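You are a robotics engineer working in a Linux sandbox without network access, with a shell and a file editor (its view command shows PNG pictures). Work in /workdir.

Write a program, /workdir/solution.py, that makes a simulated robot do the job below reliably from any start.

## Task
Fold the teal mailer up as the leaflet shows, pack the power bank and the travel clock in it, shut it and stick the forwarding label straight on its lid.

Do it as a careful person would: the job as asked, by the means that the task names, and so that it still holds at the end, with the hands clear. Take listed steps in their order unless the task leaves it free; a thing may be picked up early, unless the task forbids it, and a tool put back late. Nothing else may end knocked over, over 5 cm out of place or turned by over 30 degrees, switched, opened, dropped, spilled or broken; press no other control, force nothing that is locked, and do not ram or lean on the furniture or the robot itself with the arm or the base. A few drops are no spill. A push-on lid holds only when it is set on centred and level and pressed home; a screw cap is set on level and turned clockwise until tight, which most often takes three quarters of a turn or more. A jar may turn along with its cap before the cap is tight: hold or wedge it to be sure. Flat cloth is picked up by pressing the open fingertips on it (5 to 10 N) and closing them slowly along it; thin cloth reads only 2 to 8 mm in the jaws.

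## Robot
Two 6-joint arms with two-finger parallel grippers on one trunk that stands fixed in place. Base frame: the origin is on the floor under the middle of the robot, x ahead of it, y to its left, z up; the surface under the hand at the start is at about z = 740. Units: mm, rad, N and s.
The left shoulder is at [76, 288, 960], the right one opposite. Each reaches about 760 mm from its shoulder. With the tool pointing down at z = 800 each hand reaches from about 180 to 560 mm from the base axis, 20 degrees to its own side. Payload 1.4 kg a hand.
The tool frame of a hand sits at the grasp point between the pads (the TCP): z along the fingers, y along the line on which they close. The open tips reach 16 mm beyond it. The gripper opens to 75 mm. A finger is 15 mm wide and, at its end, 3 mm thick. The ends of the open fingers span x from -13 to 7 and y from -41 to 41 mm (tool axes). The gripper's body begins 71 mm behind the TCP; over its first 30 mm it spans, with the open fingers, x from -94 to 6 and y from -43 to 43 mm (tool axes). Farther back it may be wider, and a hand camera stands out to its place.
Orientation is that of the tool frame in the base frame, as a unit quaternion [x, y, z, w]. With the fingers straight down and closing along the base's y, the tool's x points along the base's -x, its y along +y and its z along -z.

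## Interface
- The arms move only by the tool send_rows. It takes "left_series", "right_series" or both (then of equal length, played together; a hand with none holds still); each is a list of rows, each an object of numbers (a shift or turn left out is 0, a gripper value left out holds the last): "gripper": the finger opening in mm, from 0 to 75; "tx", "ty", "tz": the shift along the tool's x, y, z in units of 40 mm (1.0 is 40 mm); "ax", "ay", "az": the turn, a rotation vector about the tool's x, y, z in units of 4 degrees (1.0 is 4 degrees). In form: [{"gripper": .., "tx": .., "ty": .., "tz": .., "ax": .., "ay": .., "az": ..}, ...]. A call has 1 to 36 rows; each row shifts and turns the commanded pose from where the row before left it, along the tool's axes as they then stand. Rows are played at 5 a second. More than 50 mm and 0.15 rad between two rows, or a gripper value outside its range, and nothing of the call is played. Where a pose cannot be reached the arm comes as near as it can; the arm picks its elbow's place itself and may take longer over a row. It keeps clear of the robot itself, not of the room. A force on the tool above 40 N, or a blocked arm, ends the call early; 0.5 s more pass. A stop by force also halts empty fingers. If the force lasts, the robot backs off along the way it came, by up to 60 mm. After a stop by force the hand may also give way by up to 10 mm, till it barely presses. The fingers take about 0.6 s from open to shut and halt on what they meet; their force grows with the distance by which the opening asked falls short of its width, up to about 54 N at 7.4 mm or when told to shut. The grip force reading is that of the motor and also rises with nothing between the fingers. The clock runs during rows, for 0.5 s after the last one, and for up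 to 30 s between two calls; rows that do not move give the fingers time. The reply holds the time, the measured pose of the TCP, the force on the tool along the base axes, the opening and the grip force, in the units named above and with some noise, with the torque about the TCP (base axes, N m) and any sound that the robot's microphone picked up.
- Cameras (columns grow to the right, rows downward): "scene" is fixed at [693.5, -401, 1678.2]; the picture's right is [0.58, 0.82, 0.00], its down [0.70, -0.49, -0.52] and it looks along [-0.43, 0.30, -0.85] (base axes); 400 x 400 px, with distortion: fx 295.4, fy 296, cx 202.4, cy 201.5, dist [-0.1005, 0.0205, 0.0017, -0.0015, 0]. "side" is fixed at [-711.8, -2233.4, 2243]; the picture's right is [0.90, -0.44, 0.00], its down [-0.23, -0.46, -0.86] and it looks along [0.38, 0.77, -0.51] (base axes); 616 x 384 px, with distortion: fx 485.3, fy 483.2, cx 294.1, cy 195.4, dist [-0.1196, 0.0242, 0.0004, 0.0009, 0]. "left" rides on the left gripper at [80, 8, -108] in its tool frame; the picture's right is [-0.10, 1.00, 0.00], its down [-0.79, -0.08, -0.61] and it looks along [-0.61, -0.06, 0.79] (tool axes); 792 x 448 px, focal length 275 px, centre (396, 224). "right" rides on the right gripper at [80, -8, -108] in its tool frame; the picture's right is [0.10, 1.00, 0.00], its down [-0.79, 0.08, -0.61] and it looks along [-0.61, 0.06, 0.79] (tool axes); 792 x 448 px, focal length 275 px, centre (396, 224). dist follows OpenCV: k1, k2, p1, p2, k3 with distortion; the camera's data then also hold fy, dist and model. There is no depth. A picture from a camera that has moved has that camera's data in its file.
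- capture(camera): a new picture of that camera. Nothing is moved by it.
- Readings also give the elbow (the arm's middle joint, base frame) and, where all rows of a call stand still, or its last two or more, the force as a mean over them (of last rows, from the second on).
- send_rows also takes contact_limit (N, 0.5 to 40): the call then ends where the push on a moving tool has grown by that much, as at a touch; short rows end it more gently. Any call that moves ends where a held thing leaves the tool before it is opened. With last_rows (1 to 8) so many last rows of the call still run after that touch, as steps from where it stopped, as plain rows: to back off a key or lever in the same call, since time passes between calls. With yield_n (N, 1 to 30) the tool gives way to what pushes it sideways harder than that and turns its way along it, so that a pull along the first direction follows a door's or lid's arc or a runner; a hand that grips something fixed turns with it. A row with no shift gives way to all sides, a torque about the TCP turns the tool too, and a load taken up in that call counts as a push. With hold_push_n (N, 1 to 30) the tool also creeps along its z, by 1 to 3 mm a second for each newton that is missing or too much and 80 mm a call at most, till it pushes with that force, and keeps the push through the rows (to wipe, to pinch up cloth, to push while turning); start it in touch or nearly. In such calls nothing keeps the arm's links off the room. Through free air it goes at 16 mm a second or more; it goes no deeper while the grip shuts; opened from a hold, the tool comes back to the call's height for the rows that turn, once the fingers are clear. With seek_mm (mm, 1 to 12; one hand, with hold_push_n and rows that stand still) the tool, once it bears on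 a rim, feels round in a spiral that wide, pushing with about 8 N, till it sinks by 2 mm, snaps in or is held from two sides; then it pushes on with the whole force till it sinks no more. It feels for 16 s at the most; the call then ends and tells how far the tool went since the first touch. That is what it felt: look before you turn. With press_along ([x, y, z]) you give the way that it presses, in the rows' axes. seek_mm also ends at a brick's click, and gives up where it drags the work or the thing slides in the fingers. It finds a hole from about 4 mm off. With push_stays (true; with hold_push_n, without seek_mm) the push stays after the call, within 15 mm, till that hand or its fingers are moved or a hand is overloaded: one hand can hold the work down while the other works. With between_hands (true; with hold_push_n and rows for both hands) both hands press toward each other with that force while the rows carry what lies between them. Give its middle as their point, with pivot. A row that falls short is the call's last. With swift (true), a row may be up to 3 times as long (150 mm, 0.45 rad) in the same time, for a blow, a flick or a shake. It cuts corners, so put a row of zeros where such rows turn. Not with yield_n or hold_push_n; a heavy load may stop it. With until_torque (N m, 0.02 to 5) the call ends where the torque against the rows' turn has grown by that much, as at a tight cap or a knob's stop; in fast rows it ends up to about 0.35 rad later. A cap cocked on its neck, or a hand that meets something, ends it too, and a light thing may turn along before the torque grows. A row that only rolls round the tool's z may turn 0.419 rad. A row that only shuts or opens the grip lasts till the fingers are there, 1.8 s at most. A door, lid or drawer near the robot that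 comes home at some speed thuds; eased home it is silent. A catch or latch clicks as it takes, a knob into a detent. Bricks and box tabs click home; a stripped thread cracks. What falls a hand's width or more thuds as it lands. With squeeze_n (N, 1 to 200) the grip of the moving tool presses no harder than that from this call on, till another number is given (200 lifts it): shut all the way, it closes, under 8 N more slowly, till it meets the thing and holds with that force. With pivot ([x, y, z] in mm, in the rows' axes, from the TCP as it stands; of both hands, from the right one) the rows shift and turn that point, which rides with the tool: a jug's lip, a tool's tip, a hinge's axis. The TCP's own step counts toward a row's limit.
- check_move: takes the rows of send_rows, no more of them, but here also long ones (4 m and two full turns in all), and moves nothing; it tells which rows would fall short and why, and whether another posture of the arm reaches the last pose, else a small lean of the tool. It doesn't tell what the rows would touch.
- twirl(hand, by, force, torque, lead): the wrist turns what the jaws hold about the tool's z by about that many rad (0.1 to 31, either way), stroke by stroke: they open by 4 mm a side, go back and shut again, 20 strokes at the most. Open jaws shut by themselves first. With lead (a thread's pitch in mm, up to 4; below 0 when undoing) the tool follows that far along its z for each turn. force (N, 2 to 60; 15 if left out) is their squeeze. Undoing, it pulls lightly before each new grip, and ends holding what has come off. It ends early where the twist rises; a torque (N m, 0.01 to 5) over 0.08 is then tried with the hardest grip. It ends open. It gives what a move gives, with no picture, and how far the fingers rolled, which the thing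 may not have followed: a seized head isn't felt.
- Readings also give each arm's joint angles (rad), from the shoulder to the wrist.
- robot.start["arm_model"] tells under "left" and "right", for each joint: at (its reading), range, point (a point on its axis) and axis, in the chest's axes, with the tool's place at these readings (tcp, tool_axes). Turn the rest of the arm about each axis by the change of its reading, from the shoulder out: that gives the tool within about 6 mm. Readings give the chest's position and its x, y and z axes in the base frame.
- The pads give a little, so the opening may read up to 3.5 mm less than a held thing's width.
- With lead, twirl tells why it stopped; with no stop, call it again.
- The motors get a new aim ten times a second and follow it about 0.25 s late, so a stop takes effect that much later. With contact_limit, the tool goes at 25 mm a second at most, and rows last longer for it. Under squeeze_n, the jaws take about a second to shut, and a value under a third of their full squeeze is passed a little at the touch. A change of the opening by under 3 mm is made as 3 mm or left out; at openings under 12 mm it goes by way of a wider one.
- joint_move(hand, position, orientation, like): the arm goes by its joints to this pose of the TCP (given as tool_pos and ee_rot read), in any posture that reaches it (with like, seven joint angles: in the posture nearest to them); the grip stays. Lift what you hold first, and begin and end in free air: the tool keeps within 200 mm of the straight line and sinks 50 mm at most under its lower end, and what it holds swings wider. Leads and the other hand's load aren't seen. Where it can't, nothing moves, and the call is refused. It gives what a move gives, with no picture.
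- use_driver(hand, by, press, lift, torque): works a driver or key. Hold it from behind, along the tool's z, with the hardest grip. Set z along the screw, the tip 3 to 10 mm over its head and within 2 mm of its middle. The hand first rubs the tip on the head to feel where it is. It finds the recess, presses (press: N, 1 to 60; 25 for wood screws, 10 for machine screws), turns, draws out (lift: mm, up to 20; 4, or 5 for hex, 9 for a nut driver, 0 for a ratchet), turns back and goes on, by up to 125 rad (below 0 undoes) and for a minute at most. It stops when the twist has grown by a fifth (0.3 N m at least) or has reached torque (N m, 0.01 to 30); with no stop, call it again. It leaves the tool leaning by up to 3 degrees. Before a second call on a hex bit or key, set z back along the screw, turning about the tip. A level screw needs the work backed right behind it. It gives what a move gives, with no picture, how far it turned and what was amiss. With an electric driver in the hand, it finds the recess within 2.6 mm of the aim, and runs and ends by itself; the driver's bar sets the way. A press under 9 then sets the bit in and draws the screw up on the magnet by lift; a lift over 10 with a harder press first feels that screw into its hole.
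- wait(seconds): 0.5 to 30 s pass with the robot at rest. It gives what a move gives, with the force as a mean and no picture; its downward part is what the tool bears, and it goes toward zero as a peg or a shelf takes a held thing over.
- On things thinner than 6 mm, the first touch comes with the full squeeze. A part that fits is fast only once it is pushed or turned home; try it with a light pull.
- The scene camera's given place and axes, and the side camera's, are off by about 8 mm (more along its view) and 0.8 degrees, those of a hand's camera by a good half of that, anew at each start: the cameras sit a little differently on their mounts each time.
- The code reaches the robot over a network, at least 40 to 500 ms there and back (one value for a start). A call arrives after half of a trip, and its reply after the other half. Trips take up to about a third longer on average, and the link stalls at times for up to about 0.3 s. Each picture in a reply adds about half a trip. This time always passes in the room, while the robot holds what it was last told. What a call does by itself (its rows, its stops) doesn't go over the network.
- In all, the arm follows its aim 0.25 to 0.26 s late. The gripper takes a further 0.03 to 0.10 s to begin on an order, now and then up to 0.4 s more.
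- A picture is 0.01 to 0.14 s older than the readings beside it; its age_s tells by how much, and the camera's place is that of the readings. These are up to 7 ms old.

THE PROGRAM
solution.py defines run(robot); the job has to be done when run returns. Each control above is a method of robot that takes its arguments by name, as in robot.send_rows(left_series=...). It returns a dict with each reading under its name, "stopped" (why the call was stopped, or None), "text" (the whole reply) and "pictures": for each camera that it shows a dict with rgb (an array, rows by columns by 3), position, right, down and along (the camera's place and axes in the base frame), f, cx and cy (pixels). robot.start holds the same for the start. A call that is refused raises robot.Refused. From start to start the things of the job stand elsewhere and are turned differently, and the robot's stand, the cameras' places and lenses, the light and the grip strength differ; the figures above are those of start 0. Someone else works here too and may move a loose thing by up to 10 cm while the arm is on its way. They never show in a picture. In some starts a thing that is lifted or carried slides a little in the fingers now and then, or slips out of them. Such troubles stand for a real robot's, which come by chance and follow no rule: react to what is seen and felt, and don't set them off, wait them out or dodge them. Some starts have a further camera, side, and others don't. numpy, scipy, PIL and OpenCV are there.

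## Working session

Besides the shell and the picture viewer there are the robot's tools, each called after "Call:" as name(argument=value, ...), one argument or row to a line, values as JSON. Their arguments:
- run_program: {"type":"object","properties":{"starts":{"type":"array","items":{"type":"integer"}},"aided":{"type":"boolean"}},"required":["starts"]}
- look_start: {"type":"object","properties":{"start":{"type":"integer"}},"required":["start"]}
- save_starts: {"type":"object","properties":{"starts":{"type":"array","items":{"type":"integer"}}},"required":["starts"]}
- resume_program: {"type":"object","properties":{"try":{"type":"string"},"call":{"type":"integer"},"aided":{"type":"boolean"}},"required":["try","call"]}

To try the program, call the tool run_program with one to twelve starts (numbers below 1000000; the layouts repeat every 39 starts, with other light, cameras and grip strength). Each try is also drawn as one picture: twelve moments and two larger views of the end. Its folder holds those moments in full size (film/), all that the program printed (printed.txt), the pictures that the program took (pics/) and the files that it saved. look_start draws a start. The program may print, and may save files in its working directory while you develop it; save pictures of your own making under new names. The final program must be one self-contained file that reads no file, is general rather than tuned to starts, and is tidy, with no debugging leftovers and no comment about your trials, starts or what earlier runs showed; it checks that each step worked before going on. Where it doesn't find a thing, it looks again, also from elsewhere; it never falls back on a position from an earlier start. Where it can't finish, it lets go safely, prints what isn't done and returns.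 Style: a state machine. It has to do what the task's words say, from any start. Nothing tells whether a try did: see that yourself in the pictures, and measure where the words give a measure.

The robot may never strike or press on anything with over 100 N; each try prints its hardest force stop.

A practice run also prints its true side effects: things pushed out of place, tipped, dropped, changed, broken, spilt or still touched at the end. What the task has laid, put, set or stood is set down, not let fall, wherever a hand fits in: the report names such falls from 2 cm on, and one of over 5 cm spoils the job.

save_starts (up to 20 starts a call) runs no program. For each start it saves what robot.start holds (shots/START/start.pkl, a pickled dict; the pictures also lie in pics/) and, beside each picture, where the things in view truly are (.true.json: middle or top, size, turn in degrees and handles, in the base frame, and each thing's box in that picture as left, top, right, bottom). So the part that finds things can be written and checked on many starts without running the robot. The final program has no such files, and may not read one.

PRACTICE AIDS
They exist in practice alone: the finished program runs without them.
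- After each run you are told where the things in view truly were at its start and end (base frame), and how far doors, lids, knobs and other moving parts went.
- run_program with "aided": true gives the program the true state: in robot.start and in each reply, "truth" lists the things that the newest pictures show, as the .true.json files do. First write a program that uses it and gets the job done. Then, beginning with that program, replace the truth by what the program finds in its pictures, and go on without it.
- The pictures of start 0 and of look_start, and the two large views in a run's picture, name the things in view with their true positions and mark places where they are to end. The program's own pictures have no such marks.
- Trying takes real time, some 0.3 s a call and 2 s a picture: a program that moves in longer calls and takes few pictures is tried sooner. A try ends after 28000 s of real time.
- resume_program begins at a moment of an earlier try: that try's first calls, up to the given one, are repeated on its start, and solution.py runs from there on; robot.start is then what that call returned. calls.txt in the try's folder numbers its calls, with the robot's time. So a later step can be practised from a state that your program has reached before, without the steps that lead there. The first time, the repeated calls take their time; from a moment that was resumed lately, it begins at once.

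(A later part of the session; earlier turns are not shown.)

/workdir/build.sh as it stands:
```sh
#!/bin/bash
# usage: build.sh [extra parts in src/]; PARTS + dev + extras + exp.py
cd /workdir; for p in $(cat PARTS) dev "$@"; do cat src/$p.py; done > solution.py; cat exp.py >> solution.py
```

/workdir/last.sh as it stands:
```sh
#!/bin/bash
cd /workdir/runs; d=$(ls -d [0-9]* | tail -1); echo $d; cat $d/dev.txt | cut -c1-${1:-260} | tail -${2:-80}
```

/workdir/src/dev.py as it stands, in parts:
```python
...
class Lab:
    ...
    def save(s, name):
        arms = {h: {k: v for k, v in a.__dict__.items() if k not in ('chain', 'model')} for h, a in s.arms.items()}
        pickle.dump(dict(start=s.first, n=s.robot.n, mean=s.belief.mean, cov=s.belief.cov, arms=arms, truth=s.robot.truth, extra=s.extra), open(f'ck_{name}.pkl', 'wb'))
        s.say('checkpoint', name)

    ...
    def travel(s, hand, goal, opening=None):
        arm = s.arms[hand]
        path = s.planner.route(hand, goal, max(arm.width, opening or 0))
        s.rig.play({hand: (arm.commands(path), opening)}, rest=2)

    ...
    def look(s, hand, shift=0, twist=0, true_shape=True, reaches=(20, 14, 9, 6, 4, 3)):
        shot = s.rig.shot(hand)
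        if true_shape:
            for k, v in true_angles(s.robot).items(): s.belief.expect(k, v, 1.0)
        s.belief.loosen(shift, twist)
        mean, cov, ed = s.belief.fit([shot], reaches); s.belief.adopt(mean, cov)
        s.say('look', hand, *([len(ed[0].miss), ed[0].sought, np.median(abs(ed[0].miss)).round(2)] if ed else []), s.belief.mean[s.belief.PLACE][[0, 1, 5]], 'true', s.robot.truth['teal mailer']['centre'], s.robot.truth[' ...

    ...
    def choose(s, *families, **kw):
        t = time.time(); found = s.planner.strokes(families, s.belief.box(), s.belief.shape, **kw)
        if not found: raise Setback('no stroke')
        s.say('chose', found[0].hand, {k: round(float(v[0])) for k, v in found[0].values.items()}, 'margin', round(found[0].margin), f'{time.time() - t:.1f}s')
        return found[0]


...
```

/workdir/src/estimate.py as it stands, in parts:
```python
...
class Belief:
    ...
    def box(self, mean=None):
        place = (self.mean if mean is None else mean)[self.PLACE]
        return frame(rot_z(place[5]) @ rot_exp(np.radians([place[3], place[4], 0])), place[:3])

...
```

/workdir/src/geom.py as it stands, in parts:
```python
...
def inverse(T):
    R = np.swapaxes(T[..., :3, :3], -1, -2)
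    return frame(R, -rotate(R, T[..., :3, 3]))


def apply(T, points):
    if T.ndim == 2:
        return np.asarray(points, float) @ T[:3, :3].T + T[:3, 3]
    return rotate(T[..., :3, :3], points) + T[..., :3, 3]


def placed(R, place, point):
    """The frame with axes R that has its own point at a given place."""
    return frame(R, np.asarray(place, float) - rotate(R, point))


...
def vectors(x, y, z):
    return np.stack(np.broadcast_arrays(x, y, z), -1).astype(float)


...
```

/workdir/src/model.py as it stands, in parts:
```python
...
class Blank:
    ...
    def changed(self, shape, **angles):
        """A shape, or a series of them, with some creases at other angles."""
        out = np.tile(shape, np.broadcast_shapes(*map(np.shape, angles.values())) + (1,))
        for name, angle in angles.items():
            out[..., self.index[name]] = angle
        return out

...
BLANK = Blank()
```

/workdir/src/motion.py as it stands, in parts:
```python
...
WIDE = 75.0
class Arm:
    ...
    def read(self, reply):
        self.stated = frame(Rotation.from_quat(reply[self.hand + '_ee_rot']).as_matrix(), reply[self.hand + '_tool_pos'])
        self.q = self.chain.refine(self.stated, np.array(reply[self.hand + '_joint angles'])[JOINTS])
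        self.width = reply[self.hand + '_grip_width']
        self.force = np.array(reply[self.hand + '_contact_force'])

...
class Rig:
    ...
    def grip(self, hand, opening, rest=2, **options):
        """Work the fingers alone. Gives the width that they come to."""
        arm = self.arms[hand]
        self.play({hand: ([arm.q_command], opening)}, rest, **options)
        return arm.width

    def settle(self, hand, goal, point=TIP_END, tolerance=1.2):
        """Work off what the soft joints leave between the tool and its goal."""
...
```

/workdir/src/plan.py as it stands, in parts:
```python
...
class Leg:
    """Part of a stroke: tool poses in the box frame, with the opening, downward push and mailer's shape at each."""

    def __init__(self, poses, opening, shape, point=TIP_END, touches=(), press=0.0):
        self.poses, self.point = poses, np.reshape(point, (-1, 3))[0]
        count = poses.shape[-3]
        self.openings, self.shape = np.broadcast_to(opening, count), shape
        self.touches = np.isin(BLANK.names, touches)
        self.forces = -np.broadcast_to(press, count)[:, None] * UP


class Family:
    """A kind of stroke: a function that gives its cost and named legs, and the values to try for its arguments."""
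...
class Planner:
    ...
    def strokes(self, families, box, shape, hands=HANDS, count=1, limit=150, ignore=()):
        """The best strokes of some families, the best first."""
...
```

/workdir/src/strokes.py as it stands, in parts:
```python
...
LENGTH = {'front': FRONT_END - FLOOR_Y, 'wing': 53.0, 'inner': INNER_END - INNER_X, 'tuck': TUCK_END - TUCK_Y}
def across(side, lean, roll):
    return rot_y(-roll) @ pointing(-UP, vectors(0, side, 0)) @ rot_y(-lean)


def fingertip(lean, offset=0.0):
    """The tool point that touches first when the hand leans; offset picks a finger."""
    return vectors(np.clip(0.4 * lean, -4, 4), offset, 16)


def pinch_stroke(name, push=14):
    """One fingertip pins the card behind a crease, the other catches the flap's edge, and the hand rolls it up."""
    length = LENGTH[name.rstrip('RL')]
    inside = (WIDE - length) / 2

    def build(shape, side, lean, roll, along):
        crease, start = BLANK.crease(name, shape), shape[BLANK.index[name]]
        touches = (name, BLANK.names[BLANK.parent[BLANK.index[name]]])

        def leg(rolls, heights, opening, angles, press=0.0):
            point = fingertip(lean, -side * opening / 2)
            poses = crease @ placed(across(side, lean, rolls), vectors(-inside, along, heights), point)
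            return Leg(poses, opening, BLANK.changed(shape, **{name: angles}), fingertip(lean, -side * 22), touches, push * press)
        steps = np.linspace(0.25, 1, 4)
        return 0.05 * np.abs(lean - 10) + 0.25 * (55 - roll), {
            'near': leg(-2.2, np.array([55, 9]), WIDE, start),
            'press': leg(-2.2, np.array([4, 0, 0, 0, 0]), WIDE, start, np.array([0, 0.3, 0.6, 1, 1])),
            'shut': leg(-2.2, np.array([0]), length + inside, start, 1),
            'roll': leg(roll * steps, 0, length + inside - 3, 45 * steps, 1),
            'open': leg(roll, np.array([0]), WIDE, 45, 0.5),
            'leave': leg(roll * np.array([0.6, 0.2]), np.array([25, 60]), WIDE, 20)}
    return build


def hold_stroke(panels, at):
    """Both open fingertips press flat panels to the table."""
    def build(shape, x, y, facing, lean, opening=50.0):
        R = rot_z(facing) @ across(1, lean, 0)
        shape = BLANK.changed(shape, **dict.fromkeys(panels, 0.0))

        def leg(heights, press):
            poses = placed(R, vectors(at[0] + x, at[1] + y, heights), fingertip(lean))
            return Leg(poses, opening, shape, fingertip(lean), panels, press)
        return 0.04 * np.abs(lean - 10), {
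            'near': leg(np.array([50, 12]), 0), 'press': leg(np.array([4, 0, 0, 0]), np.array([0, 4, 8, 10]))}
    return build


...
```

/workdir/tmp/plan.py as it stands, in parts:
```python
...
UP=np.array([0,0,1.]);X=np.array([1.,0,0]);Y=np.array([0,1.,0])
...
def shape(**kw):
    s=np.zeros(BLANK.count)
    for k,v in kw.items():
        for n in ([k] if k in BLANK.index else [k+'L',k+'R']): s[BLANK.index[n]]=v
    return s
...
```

Call:
resume_program(
  try="025_start17",
  call=29,
  aided=true,
)

```text
start 17: the program ran to its end; ended at 87 s after 11 calls; force stops 0; side effects: none; picture: runs/030_start17/film.png
truly, at the start (base frame, mm): teal mailer middle [340.0, 125.0, 741.0], turned -151.0 degrees; power bank middle [374.0, -309.0, 748.0], turned 52.0 degrees; teal mailer inside top [342.0, 121.0, 743.0], turned -151.0 degrees; travel clock middle [254.0, -141.0, 749.0], turned -82.0 degrees; forwarding label middle [368.0, 493.0, 815.0], turned -123.0 degrees; teal mailer right back ear middle [285.0, -4.0, 741.0], turned to 0.0 degrees (shut 90.0, open 0.0); teal mailer right lid wing middle [336.0, -77.0, 741.0], turned to 0.0 degrees (shut 90.0, open 0.0); teal mailer right wall top middle [204.0, 51.0, 741.0], turned to -0.0 degrees (shut 90.0, open 0.0); teal mailer right outer wall middle [235.0, 67.0, 741.0], turned to -0.0 degrees (shut 90.0, open 0.0); teal mailer right inner wall middle [174.0, 34.0, 741.0], turned to -0.0 degrees (shut 90.0, open 0.0); teal mailer front wall middle [298.0, 202.0, 741.0], turned to 0.0 degrees (shut 90.0, open 0.0); teal mailer back wall middle [382.0, 47.0, 741.0], turned to -0.0 degrees (shut 90.0, open 0.0); teal mailer lid middle [424.0, -29.0, 741.0], turned to 0.0 degrees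 (shut 90.0, open 0.0); teal mailer left front ear middle [395.0, 253.0, 741.0], turned to -0.0 degrees (shut 90.0, open 0.0); teal mailer tuck flap middle [463.0, -101.0, 741.0], turned to 0.0 degrees (shut 90.0, open 0.0); teal mailer right front ear middle [202.0, 148.0, 741.0], turned to -0.0 degrees (shut 90.0, open 0.0)
truly, at the end (base frame, mm): teal mailer middle [339.0, 129.0, 742.0], turned -151.0 degrees; power bank middle [374.0, -309.0, 748.0], turned 52.0 degrees; teal mailer inside top [341.0, 126.0, 743.0], turned -151.0 degrees; travel clock middle [254.0, -141.0, 749.0], turned -82.0 degrees; forwarding label middle [368.0, 493.0, 815.0], turned -123.0 degrees; teal mailer front wall middle [296.0, 205.0, 744.0], turned to 3.9 degrees (shut 90.0, open 0.0); teal mailer left front ear middle [393.0, 258.0, 744.0], turned to 0.1 degrees (shut 90.0, open 0.0); teal mailer left outer wall middle [444.0, 188.0, 742.0], turned to 0.1 degrees (shut 90.0, open 0.0); teal mailer left wall top middle [474.0, 205.0, 742.0], turned to -0.0 degrees (shut 90.0, open 0.0); teal mailer left inner wall middle [504.0, 221.0, 742.0], turned to -0.0 degrees (shut 90.0, open 0.0); teal mailer right front ear middle [201.0, 151.0, 744.0], turned to -0.0 degrees (shut 90.0, open 0.0); teal mailer left back ear middle [477.0, 107.0, 742.0], turned to 0.0 degrees (shut 90.0, open 0.0); teal mailer back wall middle [382.0, 52.0, 742.0], turned to -0.1 degrees (shut 90.0, open 0.0); teal mailer right outer wall middle [234.0, 70.0, 742.0], turned to 0.1 degrees (shut 90.0, open 0.0); teal mailer right wall top middle [204.0, 53.0, 742.0], turned to -0.0 degrees (shut 90.0, open 0.0); teal mailer right back ear middle [285.0, 0.0, 742.0], turned to -0.0 degrees (shut 90.0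, open 0.0)
truly, parts that move: teal mailer right back ear turns from 90 (shut) to 0 (open) degrees: 0 at the start, 0 to 0 on the way, -0 at the end; teal mailer right lid wing turns from 90 (shut) to 0 (open) degrees: 0 at the start, 0 to 0 on the way, 0 at the end; teal mailer right wall top turns from 90 (shut) to 0 (open) degrees: -0 at the start, -0 to -0 on the way, -0 at the end; teal mailer right outer wall turns from 90 (shut) to 0 (open) degrees: -0 at the start, -0 to 0.1 on the way, 0.1 at the end; teal mailer right inner wall turns from 90 (shut) to 0 (open) degrees: -0 at the start, -0 to -0 on the way, -0 at the end; teal mailer front wall turns from 90 (shut) to 0 (open) degrees: 0 at the start, 0 to 20.6 on the way, 3.9 at the end; teal mailer back wall turns from 90 (shut) to 0 (open) degrees: -0 at the start, -0.1 to -0 on the way, -0.1 at the end; teal mailer lid turns from 90 (shut) to 0 (open) degrees: 0 at the start, 0 to 0 on the way, 0 at the end
```

```bash
cd /workdir && ./last.sh
```

```text
030_start17
29 chose left {'side': 1, 'lean': 0, 'roll': 24, 'along': -55} margin 14 0.0s
31 look left 143 175 0.22 [ 340.8  117.2 -153. ] true [340.0, 125.0, 741.0] -151.0
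34 near [array([-6.7,  8.6]), array([68.3,  5.7])] w 75.1 F [ 0.6  0.7 -1.8] | [340.0, 125.0, 741.0] -151.0 0 
35 pressed [array([-3.9, -1.3]), array([70.9, -3.5])] w 74.8 F [ 1.   1.5 20.3] | [340.0, 125.0, 741.0] -151.0 0 
36 shut [array([-0.7, -1.2]), array([61.5, -3.1])] w 62.2 F [-1.6  3.7 15.7] | [340.0, 125.0, 742.0] -151.0 0 front=1
37 roll [array([ 0.9, -1.4]), array([60.3,  5.9])] w 59.8 F [-1.9  2.8 15.5] | [340.0, 125.0, 742.0] -151.0 0 front=9
38 roll [array([ 0.6, -1.4]), array([59. , 11.4])] w 59.8 F [-1.8  3.4 15.8] | [340.0, 125.0, 741.0] -151.0 0 front=14
39 roll [array([ 0. , -1.6]), array([56.7, 17.5])] w 59.8 F [-2.   2.7 13.3] | [340.0, 124.0, 741.0] -151.0 0 front=21
   !! 40 stopped in row 3 (left hand): the held thing left the tool; the commanded pose is now the measured one
Traceback (most recent call last):
  File "solution.py", line 1284, in run
    try: trial(robot)
  File "solution.py", line 1300, in trial
    L.leg(st, 'roll', part=slice(i, i + 1), openings=0, rest=1); state('roll')
  File "solution.py", line 1239, in leg
    return s.rig.move(stroke.hand, box @ leg.poses[part], leg.openings[part] if openings is None else openings, leg.forces[part], leg.point, **kw)
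  File "solution.py", line 861, in move
    return self.play({hand: self.along(hand, goals, openings, forces, point, step, angle)}, **options)
  File "solution.py", line 844, in play
    raise Setback(f"a move ended early: {reply['stopped'] or 'it fell short'}")
<run_path>.Setback: a move ended early: stopped in row 3 (left hand): the held thing left the tool; the commanded pose is now the measured one
```

```bash
cd /workdir && python3 - <<'E'
s=open('src/plan.py').read()
s=s.replace("touches=(), press=0.0):\n        self.poses","touches=(), press=0.0, way=-UP):\n        self.poses")
s=s.replace("self.forces = -np.broadcast_to(press, count)[:, None] * UP","self.forces = np.broadcast_to(press, count)[:, None] * way").replace("downward push","push")
open('src/plan.py','w').write(s)
s=open('src/strokes.py').read()
a=s.index("def pinch_stroke");b=s.index("def hold_stroke")
s=s[:a]+'''def pinch_stroke(name, push=14, length=None, gap=6, inward=0.2):
    """One fingertip pins the card behind a crease, the other catches the flap's edge, and the hand rolls it up."""
    length = length or LENGTH[name.rstrip('RL')]
    inside = WIDE - length - gap

    def build(shape, side, lean, roll, along):
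        crease, start = BLANK.crease(name, shape), shape[BLANK.index[name]]
        touches = (name, BLANK.names[BLANK.parent[BLANK.index[name]]])

        def leg(rolls, heights, opening, angles, press=0.0, inward=0.0):
            point = fingertip(lean, -side * opening / 2)
            poses = crease @ placed(across(side, lean, rolls), vectors(-inside, along, heights), point)
            return Leg(poses, opening, BLANK.changed(shape, **{name: angles}), fingertip(lean, -side * 28), touches,
                       push * press, -UP - inward * crease[:3, 0])
        steps = np.linspace(0.25, 1, 4)
        return 0.05 * np.abs(lean - 10) + 0.25 * (55 - roll), {
            'near': leg(-2.4, np.array([55, 9]), WIDE, start),
            'press': leg(-2.4, np.array([5, 1, -2, -2, 0, 0, 0]), WIDE, start, np.array([0, 0, 0, 0, 0.3, 0.65, 1])),
            'shut': leg(-2.4, np.array([0]), length + inside, start, 1, inward),
            'roll': leg(roll * steps, 0, length + inside - 2, 45 * steps, 1, inward),
            'open': leg(roll, np.array([0]), WIDE, 45, 0.5),
            'leave': leg(roll * np.array([0.6, 0.2]), np.array([25, 60]), WIDE, 20)}
    return build


'''+s[b:]
open('src/strokes.py','w').write(s)
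E
cat > exp.py <<'E'


def trial(robot):
    L = Lab(robot, '/workdir/runs/025_start17/ck_cal.pkl')
    for lean, push, squeeze, length, alongs in ((0, 14, 8, None, (-55, -30)), (0, 14, 8, 50.3, [0]), (20, 14, 8, None, (-55, -30))):
        st = L.choose(Family(pinch_stroke('front', push, length), side=(1, -1), lean=[lean], roll=[40], along=alongs)); h = st.hand; arm = L.arms[h]
        side = st.values['side'][0]; K = BLANK.crease('front', L.belief.shape)
        def tips(): return ' '.join(str(apply(inverse(L.belief.box() @ K) @ arm.tool, fingertip(lean, s * side * arm.width / 2))) for s in (-1, 1))
        def state(tag): L.state(f'{tag} {tips()} w {arm.width} F {arm.force}')
        near = st.legs['near']; L.travel(h, L.belief.box() @ near.poses[0], WIDE); L.look(h, 1, .3)
        L.leg(st, 'near', part=slice(1, 2), rest=2); L.rig.settle(h, L.belief.box() @ near.poses[1], near.point); state('near')
        L.leg(st, 'press', rest=2); state('pressed')
        L.leg(st, 'shut', openings=0, squeeze_n=squeeze, rest=5); state('shut')
        try:
            for i in range(4):
                L.leg(st, 'roll', part=slice(i, i + 1), openings=0, rest=1); state('roll')
            L.leg(st, 'open', rest=3)
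        except Setback: L.rig.grip(h, WIDE)
        L.leg(st, 'leave'); L.look(h, 2, .5); state('done')
E
./build.sh && python3 dry.py
```

```text
29 chose left {'side': 1, 'lean': 0, 'roll': 40, 'along': -30} margin 8 0.0s
41 chose left {'side': 1, 'lean': 0, 'roll': 40, 'along': 0} margin 8 0.0s
53 chose left {'side': 1, 'lean': 20, 'roll': 40, 'along': -55} margin 13 0.1s
dry ok, clock 57
```

Call:
resume_program(
  try="025_start17",
  call=29,
  aided=true,
)

```text
start 17: the program ran to its end; ended at 146 s after 43 calls; force stops 0; side effects: none; picture: runs/031_start17/film.png
truly, at the start (base frame, mm): teal mailer middle [340.0, 125.0, 741.0], turned -151.0 degrees; power bank middle [374.0, -309.0, 748.0], turned 52.0 degrees; teal mailer inside top [342.0, 121.0, 743.0], turned -151.0 degrees; travel clock middle [254.0, -141.0, 749.0], turned -82.0 degrees; forwarding label middle [368.0, 493.0, 815.0], turned -123.0 degrees; teal mailer right back ear middle [285.0, -4.0, 741.0], turned to 0.0 degrees (shut 90.0, open 0.0); teal mailer right lid wing middle [336.0, -77.0, 741.0], turned to 0.0 degrees (shut 90.0, open 0.0); teal mailer right wall top middle [204.0, 51.0, 741.0], turned to -0.0 degrees (shut 90.0, open 0.0); teal mailer right outer wall middle [235.0, 67.0, 741.0], turned to -0.0 degrees (shut 90.0, open 0.0); teal mailer right inner wall middle [174.0, 34.0, 741.0], turned to -0.0 degrees (shut 90.0, open 0.0); teal mailer front wall middle [298.0, 202.0, 741.0], turned to 0.0 degrees (shut 90.0, open 0.0); teal mailer back wall middle [382.0, 47.0, 741.0], turned to -0.0 degrees (shut 90.0, open 0.0); teal mailer lid middle [424.0, -29.0, 741.0], turned to 0.0 degrees (shut 90.0, open 0.0); teal mailer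 left front ear middle [395.0, 253.0, 741.0], turned to -0.0 degrees (shut 90.0, open 0.0); teal mailer tuck flap middle [463.0, -101.0, 741.0], turned to 0.0 degrees (shut 90.0, open 0.0); teal mailer right front ear middle [202.0, 148.0, 741.0], turned to -0.0 degrees (shut 90.0, open 0.0)
truly, at the end (base frame, mm): teal mailer middle [328.0, 134.0, 742.0], turned -149.0 degrees; power bank middle [374.0, -309.0, 748.0], turned 52.0 degrees; teal mailer inside top [330.0, 130.0, 743.0], turned -149.0 degrees; travel clock middle [254.0, -141.0, 749.0], turned -82.0 degrees; forwarding label middle [368.0, 493.0, 815.0], turned -123.0 degrees; teal mailer left front ear middle [378.0, 264.0, 745.0], turned to 0.1 degrees (shut 90.0, open 0.0); teal mailer front wall middle [283.0, 209.0, 745.0], turned to 7.3 degrees (shut 90.0, open 0.0); teal mailer left outer wall middle [431.0, 195.0, 742.0], turned to 0.3 degrees (shut 90.0, open 0.0); teal mailer left wall top middle [461.0, 212.0, 742.0], turned to 0.0 degrees (shut 90.0, open 0.0); teal mailer left inner wall middle [490.0, 230.0, 742.0], turned to 0.0 degrees (shut 90.0, open 0.0); teal mailer right front ear middle [189.0, 152.0, 745.0], turned to 0.0 degrees (shut 90.0, open 0.0); teal mailer left back ear middle [466.0, 115.0, 742.0], turned to 0.1 degrees (shut 90.0, open 0.0); teal mailer back wall middle [373.0, 58.0, 742.0], turned to -0.4 degrees (shut 90.0, open 0.0); teal mailer right outer wall middle [224.0, 72.0, 742.0], turned to 0.1 degrees (shut 90.0, open 0.0); teal mailer right wall top middle [194.0, 55.0, 742.0], turned to -0.1 degrees (shut 90.0, open 0.0); teal mailer right back ear middle [277.0, 3.0, 742.0], turned to 0.1 degrees (shut 90.0, open 0.0)
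truly, parts that move: teal mailer right back ear turns from 90 (shut) to 0 (open) degrees: 0 at the start, 0 to 0.1 on the way, 0.1 at the end; teal mailer right lid wing turns from 90 (shut) to 0 (open) degrees: 0 at the start, 0 to 0 on the way, 0 at the end; teal mailer right wall top turns from 90 (shut) to 0 (open) degrees: -0 at the start, -0.1 to -0 on the way, -0.1 at the end; teal mailer right outer wall turns from 90 (shut) to 0 (open) degrees: -0 at the start, -0 to 0.4 on the way, 0.1 at the end; teal mailer right inner wall turns from 90 (shut) to 0 (open) degrees: -0 at the start, -0 to -0 on the way, -0 at the end; teal mailer front wall turns from 90 (shut) to 0 (open) degrees: 0 at the start, 0 to 29.5 on the way, 7.3 at the end; teal mailer back wall turns from 90 (shut) to 0 (open) degrees: -0 at the start, -0.7 to -0 on the way, -0.4 at the end; teal mailer lid turns from 90 (shut) to 0 (open) degrees: 0 at the start, 0 to 0 on the way, 0 at the end
```

```bash
cd /workdir && ./last.sh
```

```text
031_start17
29 chose left {'side': 1, 'lean': 0, 'roll': 40, 'along': -30} margin 8 0.0s
31 look left 150 188 0.28 [ 340.7  117.4 -153.1] true [340.0, 125.0, 741.0] -151.0
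35 near [ -7.3 -29.    6.7] [ 67.7 -29.2   3.7] w 75.1 F [-3.1  1.7  1.6] | [340.0, 125.0, 741.0] -151.0 0 
36 pressed [ -7.  -29.6  -0.7] [ 68.  -29.7  -3.4] w 75.1 F [0.3 0.4 9. ] | [340.0, 125.0, 741.0] -151.0 0 
37 shut [ -5.3 -29.8  -1.2] [ 62.3 -29.6  -3.3] w 67.7 F [-1.1  0.2 18.1] | [340.0, 126.0, 741.0] -151.0 0 
38 roll [ -5.  -30.4  -1. ] [ 61.3 -30.   10.3] w 67.3 F [-1.5  1.5 16. ] | [340.0, 126.0, 741.0] -151.0 0 front=13
39 roll [  0.5 -31.2  -1. ] [ 47.5 -30.8  16.2] w 50.0 F [ 0.8 -1.6 13.5] | [339.0, 130.0, 742.0] -151.0 0 front=2
40 roll [ 19.3 -32.9  -0.5] [ 29.8 -32.7   5.8] w 12.2 F [ 0.5 -0.8  6. ] | [334.0, 139.0, 742.0] -151.0 0 front=2
41 roll [ 23.2 -32.8  -0.1] [ 23.8 -32.8   0.3] w 0.7 F [-4.   2.5  5.1] | [333.0, 141.0, 742.0] -151.0 0 front=1
44 look left 139 178 0.3 [ 334.4  123.1 -152.2] true [333.0, 132.0, 742.0] -150.0
44 done [-16.2 -34.7  58.7] [ 57.7 -35.1  70.3] w 74.8 F [ 4.9 -1.2 -1.6] | [333.0, 132.0, 742.0] -150.0 0 front=2
44 chose left {'side': 1, 'lean': 0, 'roll': 40, 'along': 0} margin 10 0.0s
46 look left 166 208 0.26 [ 333.5  124.3 -152.2] true [333.0, 132.0, 742.0] -150.0
50 near [-16.8   1.9   8.4] [58.   2.2  5.5] w 74.8 F [ 3.1 -1.9 -2.8] | [333.0, 132.0, 742.0] -150.0 0 front=2
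51 pressed [-15.9   1.9  -0.4] [58.9  2.  -2.6] w 74.8 F [-0.2 -0.6 10.7] | [333.0, 132.0, 741.0] -150.0 0 front=2
52 shut [-14.8   2.1  -1.3] [53.9  0.7 -3.5] w 68.7 F [-1.   2.9 19.6] | [333.0, 133.0, 741.0] -150.0 0 front=2
53 roll [-12.4   2.2  -0.9] [51.3  0.5 11.4] w 64.9 F [-0.5  1.3 15.5] | [333.0, 133.0, 741.0] -150.0 0 front=17
54 roll [-4.7  0.4 -0.7] [33.7  0.5 14. ] w 41.1 F [ 0.3 -1.7 12. ] | [331.0, 138.0, 741.0] -150.0 0 front=5
55 roll [ 4.6 -1.5 -0.2] [18.7 -1.3  8.1] w 16.3 F [-2.4  0.4  3.3] | [329.0, 142.0, 741.0] -151.0 0 front=5
56 roll [13.8 -3.5 -1.5] [13.8 -3.5 -1.5] w 0.0 F [-3.   3.7  4.8] | [327.0, 145.0, 742.0] -151.0 0 front=5
59 look left 147 191 0.25 [ 332.5  120.8 -152.4] true [333.0, 126.0, 742.0] -151.0
59 done [-14.   -2.6  59.2] [60.3 -1.8 70.6] w 75.1 F [ 2.5 -1.8 -0.7] | [333.0, 126.0, 742.0] -151.0 0 front=5
59 chose left {'side': 1, 'lean': 20, 'roll': 40, 'along': -55} margin 13 0.1s
61 look left 149 167 0.27 [ 332.2  120.9 -152.4] true [333.0, 126.0, 742.0] -151.0
63 near [ -8.1 -54.5   8. ] [ 66.9 -55.    5.3] w 75.1 F [ 0.3 -0.3 -2.8] | [333.0, 126.0, 742.0] -151.0 0 front=5
64 pressed [ -5.6 -53.8  -0. ] [ 69.2 -53.8  -2.6] w 74.8 F [-0.5 -0.3 15. ] | [333.0, 126.0, 742.0] -151.0 0 front=5
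65 shut [ -2.9 -53.5  -0.8] [ 61.6 -53.6  -3.1] w 64.6 F [-4.8  1.4 25. ] | [332.0, 128.0, 742.0] -150.0 0 front=5
66 roll [ -2.3 -54.2  -0.7] [ 60.6 -54.2  10.4] w 63.9 F [-1.4  1.1 19.3] | [332.0, 128.0, 741.0] -150.0 0 front=18
67 roll [ -3.  -54.1  -0.6] [ 56.1 -54.1  22. ] w 63.2 F [-1.1  0.  17.6] | [332.0, 128.0, 741.0] -151.0 0 front=30
68 roll [  7.  -54.1   0.1] [ 42.7 -54.2  21.9] w 41.8 F [-0.3 -1.1 11.7] | [331.0, 132.0, 742.0] -150.0 0 front=7
69 roll [ 20.3 -53.1   1.6] [ 26.7 -53.    7.2] w 8.5 F [-0.1  0.9  5.2] | [327.0, 139.0, 742.0] -149.0 0 front=7
72 look left 145 167 0.21 [ 328.5  127.1 -151.4] true [328.0, 134.0, 742.0] -149.0
72 done [-13.5 -56.   60.6] [ 60.1 -56.6  71.9] w 74.5 F [ 2.3 -2.3 -0.9] | [328.0, 134.0, 742.0] -149.0 0 front=7
```

```bash
cd /workdir && python3 - <<'E'
s=open('src/strokes.py').read()
s=s.replace("""        steps = np.linspace(0.25, 1, 4)
        return 0.05 * np.abs(lean - 10) + 0.25 * (55 - roll), {""","""        steps = np.array([0.5, 1, 1, 0.7, 0.4])
        return 0.05 * np.abs(lean - 10) + 0.25 * (55 - roll), {""")
s=s.replace("""            'open': leg(roll, np.array([0]), WIDE, 45, 0.5),
            'leave': leg(roll * np.array([0.6, 0.2]), np.array([25, 60]), WIDE, 20)}""","""            'open': leg(0.4 * roll, np.array([0]), WIDE, 20, 0.7),
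            'leave': leg(roll * np.array([0.4, 0.2]), np.array([25, 60]), WIDE, 20)}""")
open('src/strokes.py','w').write(s)
E
cat > exp.py <<'E'


def pinch(L, name, roll, leans, alongs, push=14, squeeze=8, length=None):
        st = L.choose(Family(pinch_stroke(name, push, length), side=(1, -1), lean=leans, roll=[roll], along=alongs)); h = st.hand; arm = L.arms[h]
        side = st.values['side'][0]; lean = st.values['lean'][0]; K = BLANK.crease(name, L.belief.shape)
        def tips(): return ' '.join(str(apply(inverse(L.belief.box() @ K) @ arm.tool, fingertip(lean, s * side * arm.width / 2))) for s in (-1, 1))
        def state(tag): L.state(f'{tag} {tips()} w {arm.width} F {arm.force}')
        near = st.legs['near']; L.travel(h, L.belief.box() @ near.poses[0], WIDE); L.look(h, 1, .3)
        L.leg(st, 'near', part=slice(1, 2), rest=2); L.rig.settle(h, L.belief.box() @ near.poses[1], near.point)
        L.leg(st, 'press', rest=2)
        L.leg(st, 'shut', openings=0, squeeze_n=squeeze, rest=3); state('shut')
        try:
            L.leg(st, 'roll', openings=0, angle=7); state('roll')
            L.leg(st, 'open', rest=2)
        except Setback: L.rig.grip(h, WIDE)
        L.leg(st, 'leave'); L.look(h, 2, .5); state('done')

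def trial(robot):
    L = Lab(robot, '/workdir/runs/025_start17/ck_cal.pkl')
    for roll in (18, 32, 42): pinch(L, 'front', roll, (0, 10, 20), (-55, -30))
    L.save('pinched')
    for roll in (25, 40): pinch(L, 'wingR', roll, (0, 10, 20, 30), (-185, 185))
    for roll in (25, 40): pinch(L, 'innerL', roll, (0, 10, 20, 30, 40), (-10, 0, 10))
E
./build.sh && python3 dry.py
```

```text
29 chose left {'side': 1, 'lean': 10, 'roll': 18, 'along': -30} margin 13 0.2s
38 chose left {'side': 1, 'lean': 10, 'roll': 32, 'along': -30} margin 13 0.2s
47 chose left {'side': 1, 'lean': 20, 'roll': 42, 'along': -55} margin 13 0.1s
56 chose right {'side': -1, 'lean': 10, 'roll': 25, 'along': 185} margin 12 0.2s
68 chose left {'side': -1, 'lean': 20, 'roll': 40, 'along': 185} margin 11 0.1s
  File "/workdir/solution.py", line 1285, in run
  File "/workdir/solution.py", line 1308, in trial
  File "/workdir/solution.py", line 1294, in pinch
  File "/workdir/solution.py", line 1232, in travel
  File "/workdir/solution.py", line 1050, in route
    raise Setback(f'the {hand} hand has no free way')
<run_path>.Setback: the left hand has no free way
dry ok, clock 66
```

Call:
resume_program(
  try="025_start17",
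  call=29,
  aided=true,
)

```text
start 17: the program ran to its end; ended at 161 s after 48 calls; force stops 0; side effects: none; picture: runs/032_start17/film.png
truly, at the start (base frame, mm): teal mailer middle [340.0, 125.0, 741.0], turned -151.0 degrees; power bank middle [374.0, -309.0, 748.0], turned 52.0 degrees; teal mailer inside top [342.0, 121.0, 743.0], turned -151.0 degrees; travel clock middle [254.0, -141.0, 749.0], turned -82.0 degrees; forwarding label middle [368.0, 493.0, 815.0], turned -123.0 degrees; teal mailer right back ear middle [285.0, -4.0, 741.0], turned to 0.0 degrees (shut 90.0, open 0.0); teal mailer right lid wing middle [336.0, -77.0, 741.0], turned to 0.0 degrees (shut 90.0, open 0.0); teal mailer right wall top middle [204.0, 51.0, 741.0], turned to -0.0 degrees (shut 90.0, open 0.0); teal mailer right outer wall middle [235.0, 67.0, 741.0], turned to -0.0 degrees (shut 90.0, open 0.0); teal mailer right inner wall middle [174.0, 34.0, 741.0], turned to -0.0 degrees (shut 90.0, open 0.0); teal mailer front wall middle [298.0, 202.0, 741.0], turned to 0.0 degrees (shut 90.0, open 0.0); teal mailer back wall middle [382.0, 47.0, 741.0], turned to -0.0 degrees (shut 90.0, open 0.0); teal mailer lid middle [424.0, -29.0, 741.0], turned to 0.0 degrees (shut 90.0, open 0.0); teal mailer left front ear middle [395.0, 253.0, 741.0], turned to -0.0 degrees (shut 90.0, open 0.0); teal mailer tuck flap middle [463.0, -101.0, 741.0], turned to 0.0 degrees (shut 90.0, open 0.0); teal mailer right front ear middle [202.0, 148.0, 741.0], turned to -0.0 degrees (shut 90.0, open 0.0)
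truly, at the end (base frame, mm): teal mailer middle [309.0, 166.0, 742.0], turned -151.0 degrees; power bank middle [374.0, -309.0, 748.0], turned 52.0 degrees; teal mailer inside top [311.0, 163.0, 743.0], turned -151.0 degrees; travel clock middle [254.0, -141.0, 749.0], turned -82.0 degrees; forwarding label middle [368.0, 493.0, 815.0], turned -123.0 degrees; teal mailer right lid wing middle [307.0, -35.0, 746.0], turned to 11.0 degrees (shut 90.0, open 0.0); teal mailer lid middle [394.0, 14.0, 741.0], turned to 0.0 degrees (shut 90.0, open 0.0); teal mailer back wall middle [352.0, 89.0, 742.0], turned to -0.1 degrees (shut 90.0, open 0.0); teal mailer right back ear middle [255.0, 37.0, 742.0], turned to 0.2 degrees (shut 90.0, open 0.0); teal mailer left lid wing middle [482.0, 62.0, 742.0], turned to 0.2 degrees (shut 90.0, open 0.0); teal mailer tuck flap middle [434.0, -58.0, 742.0], turned to 0.3 degrees (shut 90.0, open 0.0); teal mailer left back ear middle [448.0, 144.0, 742.0], turned to 0.0 degrees (shut 90.0, open 0.0); teal mailer left outer wall middle [414.0, 225.0, 742.0], turned to 0.0 degrees (shut 90.0, open 0.0); teal mailer right outer wall middle [204.0, 108.0, 742.0], turned to 0.1 degrees (shut 90.0, open 0.0); teal mailer right wall top middle [174.0, 91.0, 742.0], turned to -0.0 degrees (shut 90.0, open 0.0); teal mailer left wall top middle [445.0, 242.0, 742.0], turned to -0.0 degrees (shut 90.0, open 0.0)
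truly, parts that move: teal mailer right back ear turns from 90 (shut) to 0 (open) degrees: 0 at the start, 0 to 0.2 on the way, 0.2 at the end; teal mailer right lid wing turns from 90 (shut) to 0 (open) degrees: 0 at the start, 0 to 11 on the way, 11 at the end; teal mailer right wall top turns from 90 (shut) to 0 (open) degrees: -0 at the start, -0 to -0 on the way, -0 at the end; teal mailer right outer wall turns from 90 (shut) to 0 (open) degrees: -0 at the start, -0 to 0.2 on the way, 0.1 at the end; teal mailer right inner wall turns from 90 (shut) to 0 (open) degrees: -0 at the start, -0 to -0 on the way, -0 at the end; teal mailer front wall turns from 90 (shut) to 0 (open) degrees: 0 at the start, 0 to 4.9 on the way, 4.9 at the end; teal mailer back wall turns from 90 (shut) to 0 (open) degrees: -0 at the start, -0.2 to -0 on the way, -0.1 at the end; teal mailer lid turns from 90 (shut) to 0 (open) degrees: 0 at the start, 0 to 0 on the way, 0 at the end
```

```bash
cd /workdir && ./last.sh | grep -v look
```

```text
032_start17
29 chose left {'side': 1, 'lean': 10, 'roll': 18, 'along': -30} margin 13 0.1s
37 shut [ -3.  -27.5  -0.7] [ 61.9 -27.5  -2.5] w 64.9 F [-2.7  1.1 21.4] | [340.0, 125.0, 742.0] -151.0 0 front=1
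38 roll [  7.4 -32.2  -0. ] [ 50.5 -31.5   5.7] w 43.5 F [ 1.7 -1.  12.1] | [338.0, 130.0, 742.0] -152.0 0 front=4
41 done [-14.1 -28.3  58.1] [ 60.8 -26.7  63.2] w 75.1 F [ 2.6 -1.8 -0.8] | [336.0, 132.0, 742.0] -152.0 0 front=4
41 chose left {'side': 1, 'lean': 10, 'roll': 32, 'along': -30} margin 13 0.2s
48 shut [ -5.9 -27.7  -0.9] [ 61.3 -27.9  -3.3] w 67.3 F [-2.9  0.7 20.2] | [336.0, 133.0, 741.0] -152.0 0 front=4
49 roll [ 22.  -28.1  -0.2] [ 51.2 -27.7   7.7] w 30.3 F [ 2.3 -1.4  8.9] | [327.0, 150.0, 742.0] -152.0 0 front=4
52 done [-24.7 -33.   59.6] [ 49.3 -32.9  68.1] w 74.5 F [ 2.8 -2.6 -0.8] | [327.0, 147.0, 742.0] -152.0 0 front=4
52 chose left {'side': 1, 'lean': 10, 'roll': 42, 'along': -30} margin 13 0.1s
60 shut [ -2.4 -27.7  -1. ] [ 61.8 -27.5  -3. ] w 64.3 F [-2.9  1.8 22.3] | [327.0, 148.0, 742.0] -152.0 0 front=5
61 roll [ 29.5 -23.6   0.1] [ 58.3 -23.3  11.3] w 30.9 F [ 1.6 -3.6  6.9] | [312.0, 170.0, 742.0] -150.0 0 front=5
64 done [-18.1 -33.4  60.1] [ 56.1 -35.4  71.3] w 75.1 F [ 3.2 -2.  -1. ] | [312.0, 169.0, 742.0] -150.0 0 front=5
64 checkpoint pinched
64 chose right {'side': -1, 'lean': 10, 'roll': 25, 'along': 185} margin 6 0.3s
72 shut [ -8.3 184.8   2.7] [ 55.6 185.    1. ] w 63.9 F [-2.4 -3.4 24. ] | [311.0, 168.0, 742.0] -150.0 0 front=5
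73 roll [ -2.  184.9   4.2] [ 44.8 184.9  12.9] w 47.6 F [ 4.   0.5 15.8] | [310.0, 167.0, 742.0] -151.0 0 front=5 wingR=11
76 done [-20.6 188.3  59.5] [ 53.8 189.2  66.8] w 74.8 F [ 3.2  2.6 -1.2] | [309.0, 166.0, 742.0] -151.0 0 front=5 wingR=11
76 chose left {'side': -1, 'lean': 10, 'roll': 40, 'along': 185} margin 12 0.1s
   !! 77 left hand out of reach, approached as far as the arm can: row 21 (row 21: the arm would meet the other arm; short by 7.0 mm and 0.035 rad)
Traceback (most recent call last):
  File "solution.py", line 1285, in run
    try: trial(robot)
  File "solution.py", line 1308, in trial
    for roll in (25, 40): pinch(L, 'wingR', roll, (0, 10, 20, 30), (-185, 185))
  File "solution.py", line 1294, in pinch
  File "solution.py", line 1233, in travel
    s.rig.play({hand: (arm.commands(path), opening)}, rest=2)
  File "solution.py", line 844, in play
    raise Setback(f"a move ended early: {reply['stopped'] or 'it fell short'}")
<run_path>.Setback: a move ended early: it fell short
```

```bash
cd /workdir && ls -la . src tmp | head -120 && wc -l src/*.py
```

```text
.:
total 128
drwxr-xr-x  9 agent agent  4096 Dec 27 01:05 .
drwxr-xr-x 22 root  root   4096 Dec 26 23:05 ..
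-rw-r--r--  1 agent agent    55 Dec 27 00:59 PARTS
-rwxr-xr-x  1 agent agent   192 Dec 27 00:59 build.sh
-rw-r--r--  1 agent agent  2455 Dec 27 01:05 dry.py
-rw-r--r--  1 agent agent  1449 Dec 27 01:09 exp.py
-rwxr-xr-x  1 agent agent   120 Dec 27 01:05 last.sh
drwxr-xr-x  3 agent agent  4096 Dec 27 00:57 old
drwxr-xr-x  2 agent agent  4096 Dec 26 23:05 pics
-rw-r--r--  1 agent agent   972 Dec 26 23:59 pics.py
drwxr-xr-x 35 agent agent  4096 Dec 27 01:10 runs
drwxr-xr-x 41 agent agent  4096 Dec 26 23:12 shots
-rw-r--r--  1 agent agent 64369 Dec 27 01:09 solution.py
drwxr-xr-x  2 agent agent  4096 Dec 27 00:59 src
drwxr-xr-x  3 agent agent  4096 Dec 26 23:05 start0
drwxr-xr-x  3 agent agent  4096 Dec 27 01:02 tmp

src:
total 96
drwxr-xr-x 2 agent agent 4096 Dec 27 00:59 .
drwxr-xr-x 9 agent agent 4096 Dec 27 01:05 ..
-rw-r--r-- 1 agent agent 2927 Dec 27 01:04 body.py
-rw-r--r-- 1 agent agent 6884 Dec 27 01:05 dev.py
-rw-r--r-- 1 agent agent 3303 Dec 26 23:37 edges.py
-rw-r--r-- 1 agent agent 9857 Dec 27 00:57 estimate.py
-rw-r--r-- 1 agent agent 3762 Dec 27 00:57 geom.py
-rw-r--r-- 1 agent agent 7247 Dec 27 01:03 kin.py
-rw-r--r-- 1 agent agent 5496 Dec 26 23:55 lab.py
-rw-r--r-- 1 agent agent 2583 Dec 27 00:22 lab2.py
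-rw-r--r-- 1 agent agent 7109 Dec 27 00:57 model.py
-rw-r--r-- 1 agent agent 7249 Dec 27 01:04 motion.py
-rw-r--r-- 1 agent agent 8759 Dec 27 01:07 plan.py
-rw-r--r-- 1 agent agent 5823 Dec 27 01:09 strokes.py

tmp:
total 16692
drwxr-xr-x 3 agent agent    4096 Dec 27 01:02 .
drwxr-xr-x 9 agent agent    4096 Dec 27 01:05 ..
-rw-r--r-- 1 agent agent 1114644 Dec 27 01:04 a.png
-rw-r--r-- 1 agent agent  959418 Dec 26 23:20 avg.png
-rw-r--r-- 1 agent agent 3729888 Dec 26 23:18 b.png
-rw-r--r-- 1 agent agent  800714 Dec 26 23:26 calib.pkl
-rw-r--r-- 1 agent agent    2396 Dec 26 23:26 calib2.py
-rw-r--r-- 1 agent agent    2311 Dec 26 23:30 calib3.py
-rw-r--r-- 1 agent agent    3412 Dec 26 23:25 calib_fit.py
drwxr-xr-x 2 agent agent    4096 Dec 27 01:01 dry
-rw-r--r-- 1 agent agent    3765 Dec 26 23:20 flatfit.py
-rw-r--r-- 1 agent agent    1008 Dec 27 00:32 hand.py
-rw-r--r-- 1 agent agent    1788 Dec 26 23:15 kin.py
-rw-r--r-- 1 agent agent     907 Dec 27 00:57 lib.py
-rw-r--r-- 1 agent agent     722 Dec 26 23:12 mont.py
-rw-r--r-- 1 agent agent     549 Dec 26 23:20 outline.py
-rw-r--r-- 1 agent agent    1099 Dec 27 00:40 p1.py
-rw-r--r-- 1 agent agent    3310 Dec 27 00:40 plan.py
-rw-r--r-- 1 agent agent     946 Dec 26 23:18 rect.py
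-rw-r--r-- 1 agent agent 5343484 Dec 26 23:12 scene0.png
-rw-r--r-- 1 agent agent 5016991 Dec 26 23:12 scene1.png
-rw-r--r-- 1 agent agent     577 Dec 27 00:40 stand.py
-rw-r--r-- 1 agent agent     484 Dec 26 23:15 t1.py
-rw-r--r-- 1 agent agent     418 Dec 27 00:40 t10.py
-rw-r--r-- 1 agent agent     375 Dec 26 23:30 t2.py
-rw-r--r-- 1 agent agent    1664 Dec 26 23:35 t3.py
-rw-r--r-- 1 agent agent     930 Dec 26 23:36 t4.py
-rw-r--r-- 1 agent agent     718 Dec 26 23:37 t5.py
-rw-r--r-- 1 agent agent    1185 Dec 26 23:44 t6.py
-rw-r--r-- 1 agent agent    1910 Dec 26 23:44 t7.py
-rw-r--r-- 1 agent agent    1421 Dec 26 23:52 t8.py
-rw-r--r-- 1 agent agent     920 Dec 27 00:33 t9.py
-rw-r--r-- 1 agent agent     673 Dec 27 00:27 top.py
-rw-r--r-- 1 agent agent    1079 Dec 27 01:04 why.py
   54 src/body.py
  121 src/dev.py
   66 src/edges.py
  193 src/estimate.py
  138 src/geom.py
  141 src/kin.py
  105 src/lab.py
   39 src/lab2.py
  143 src/model.py
  150 src/motion.py
  174 src/plan.py
  106 src/strokes.py
 1430 total
```

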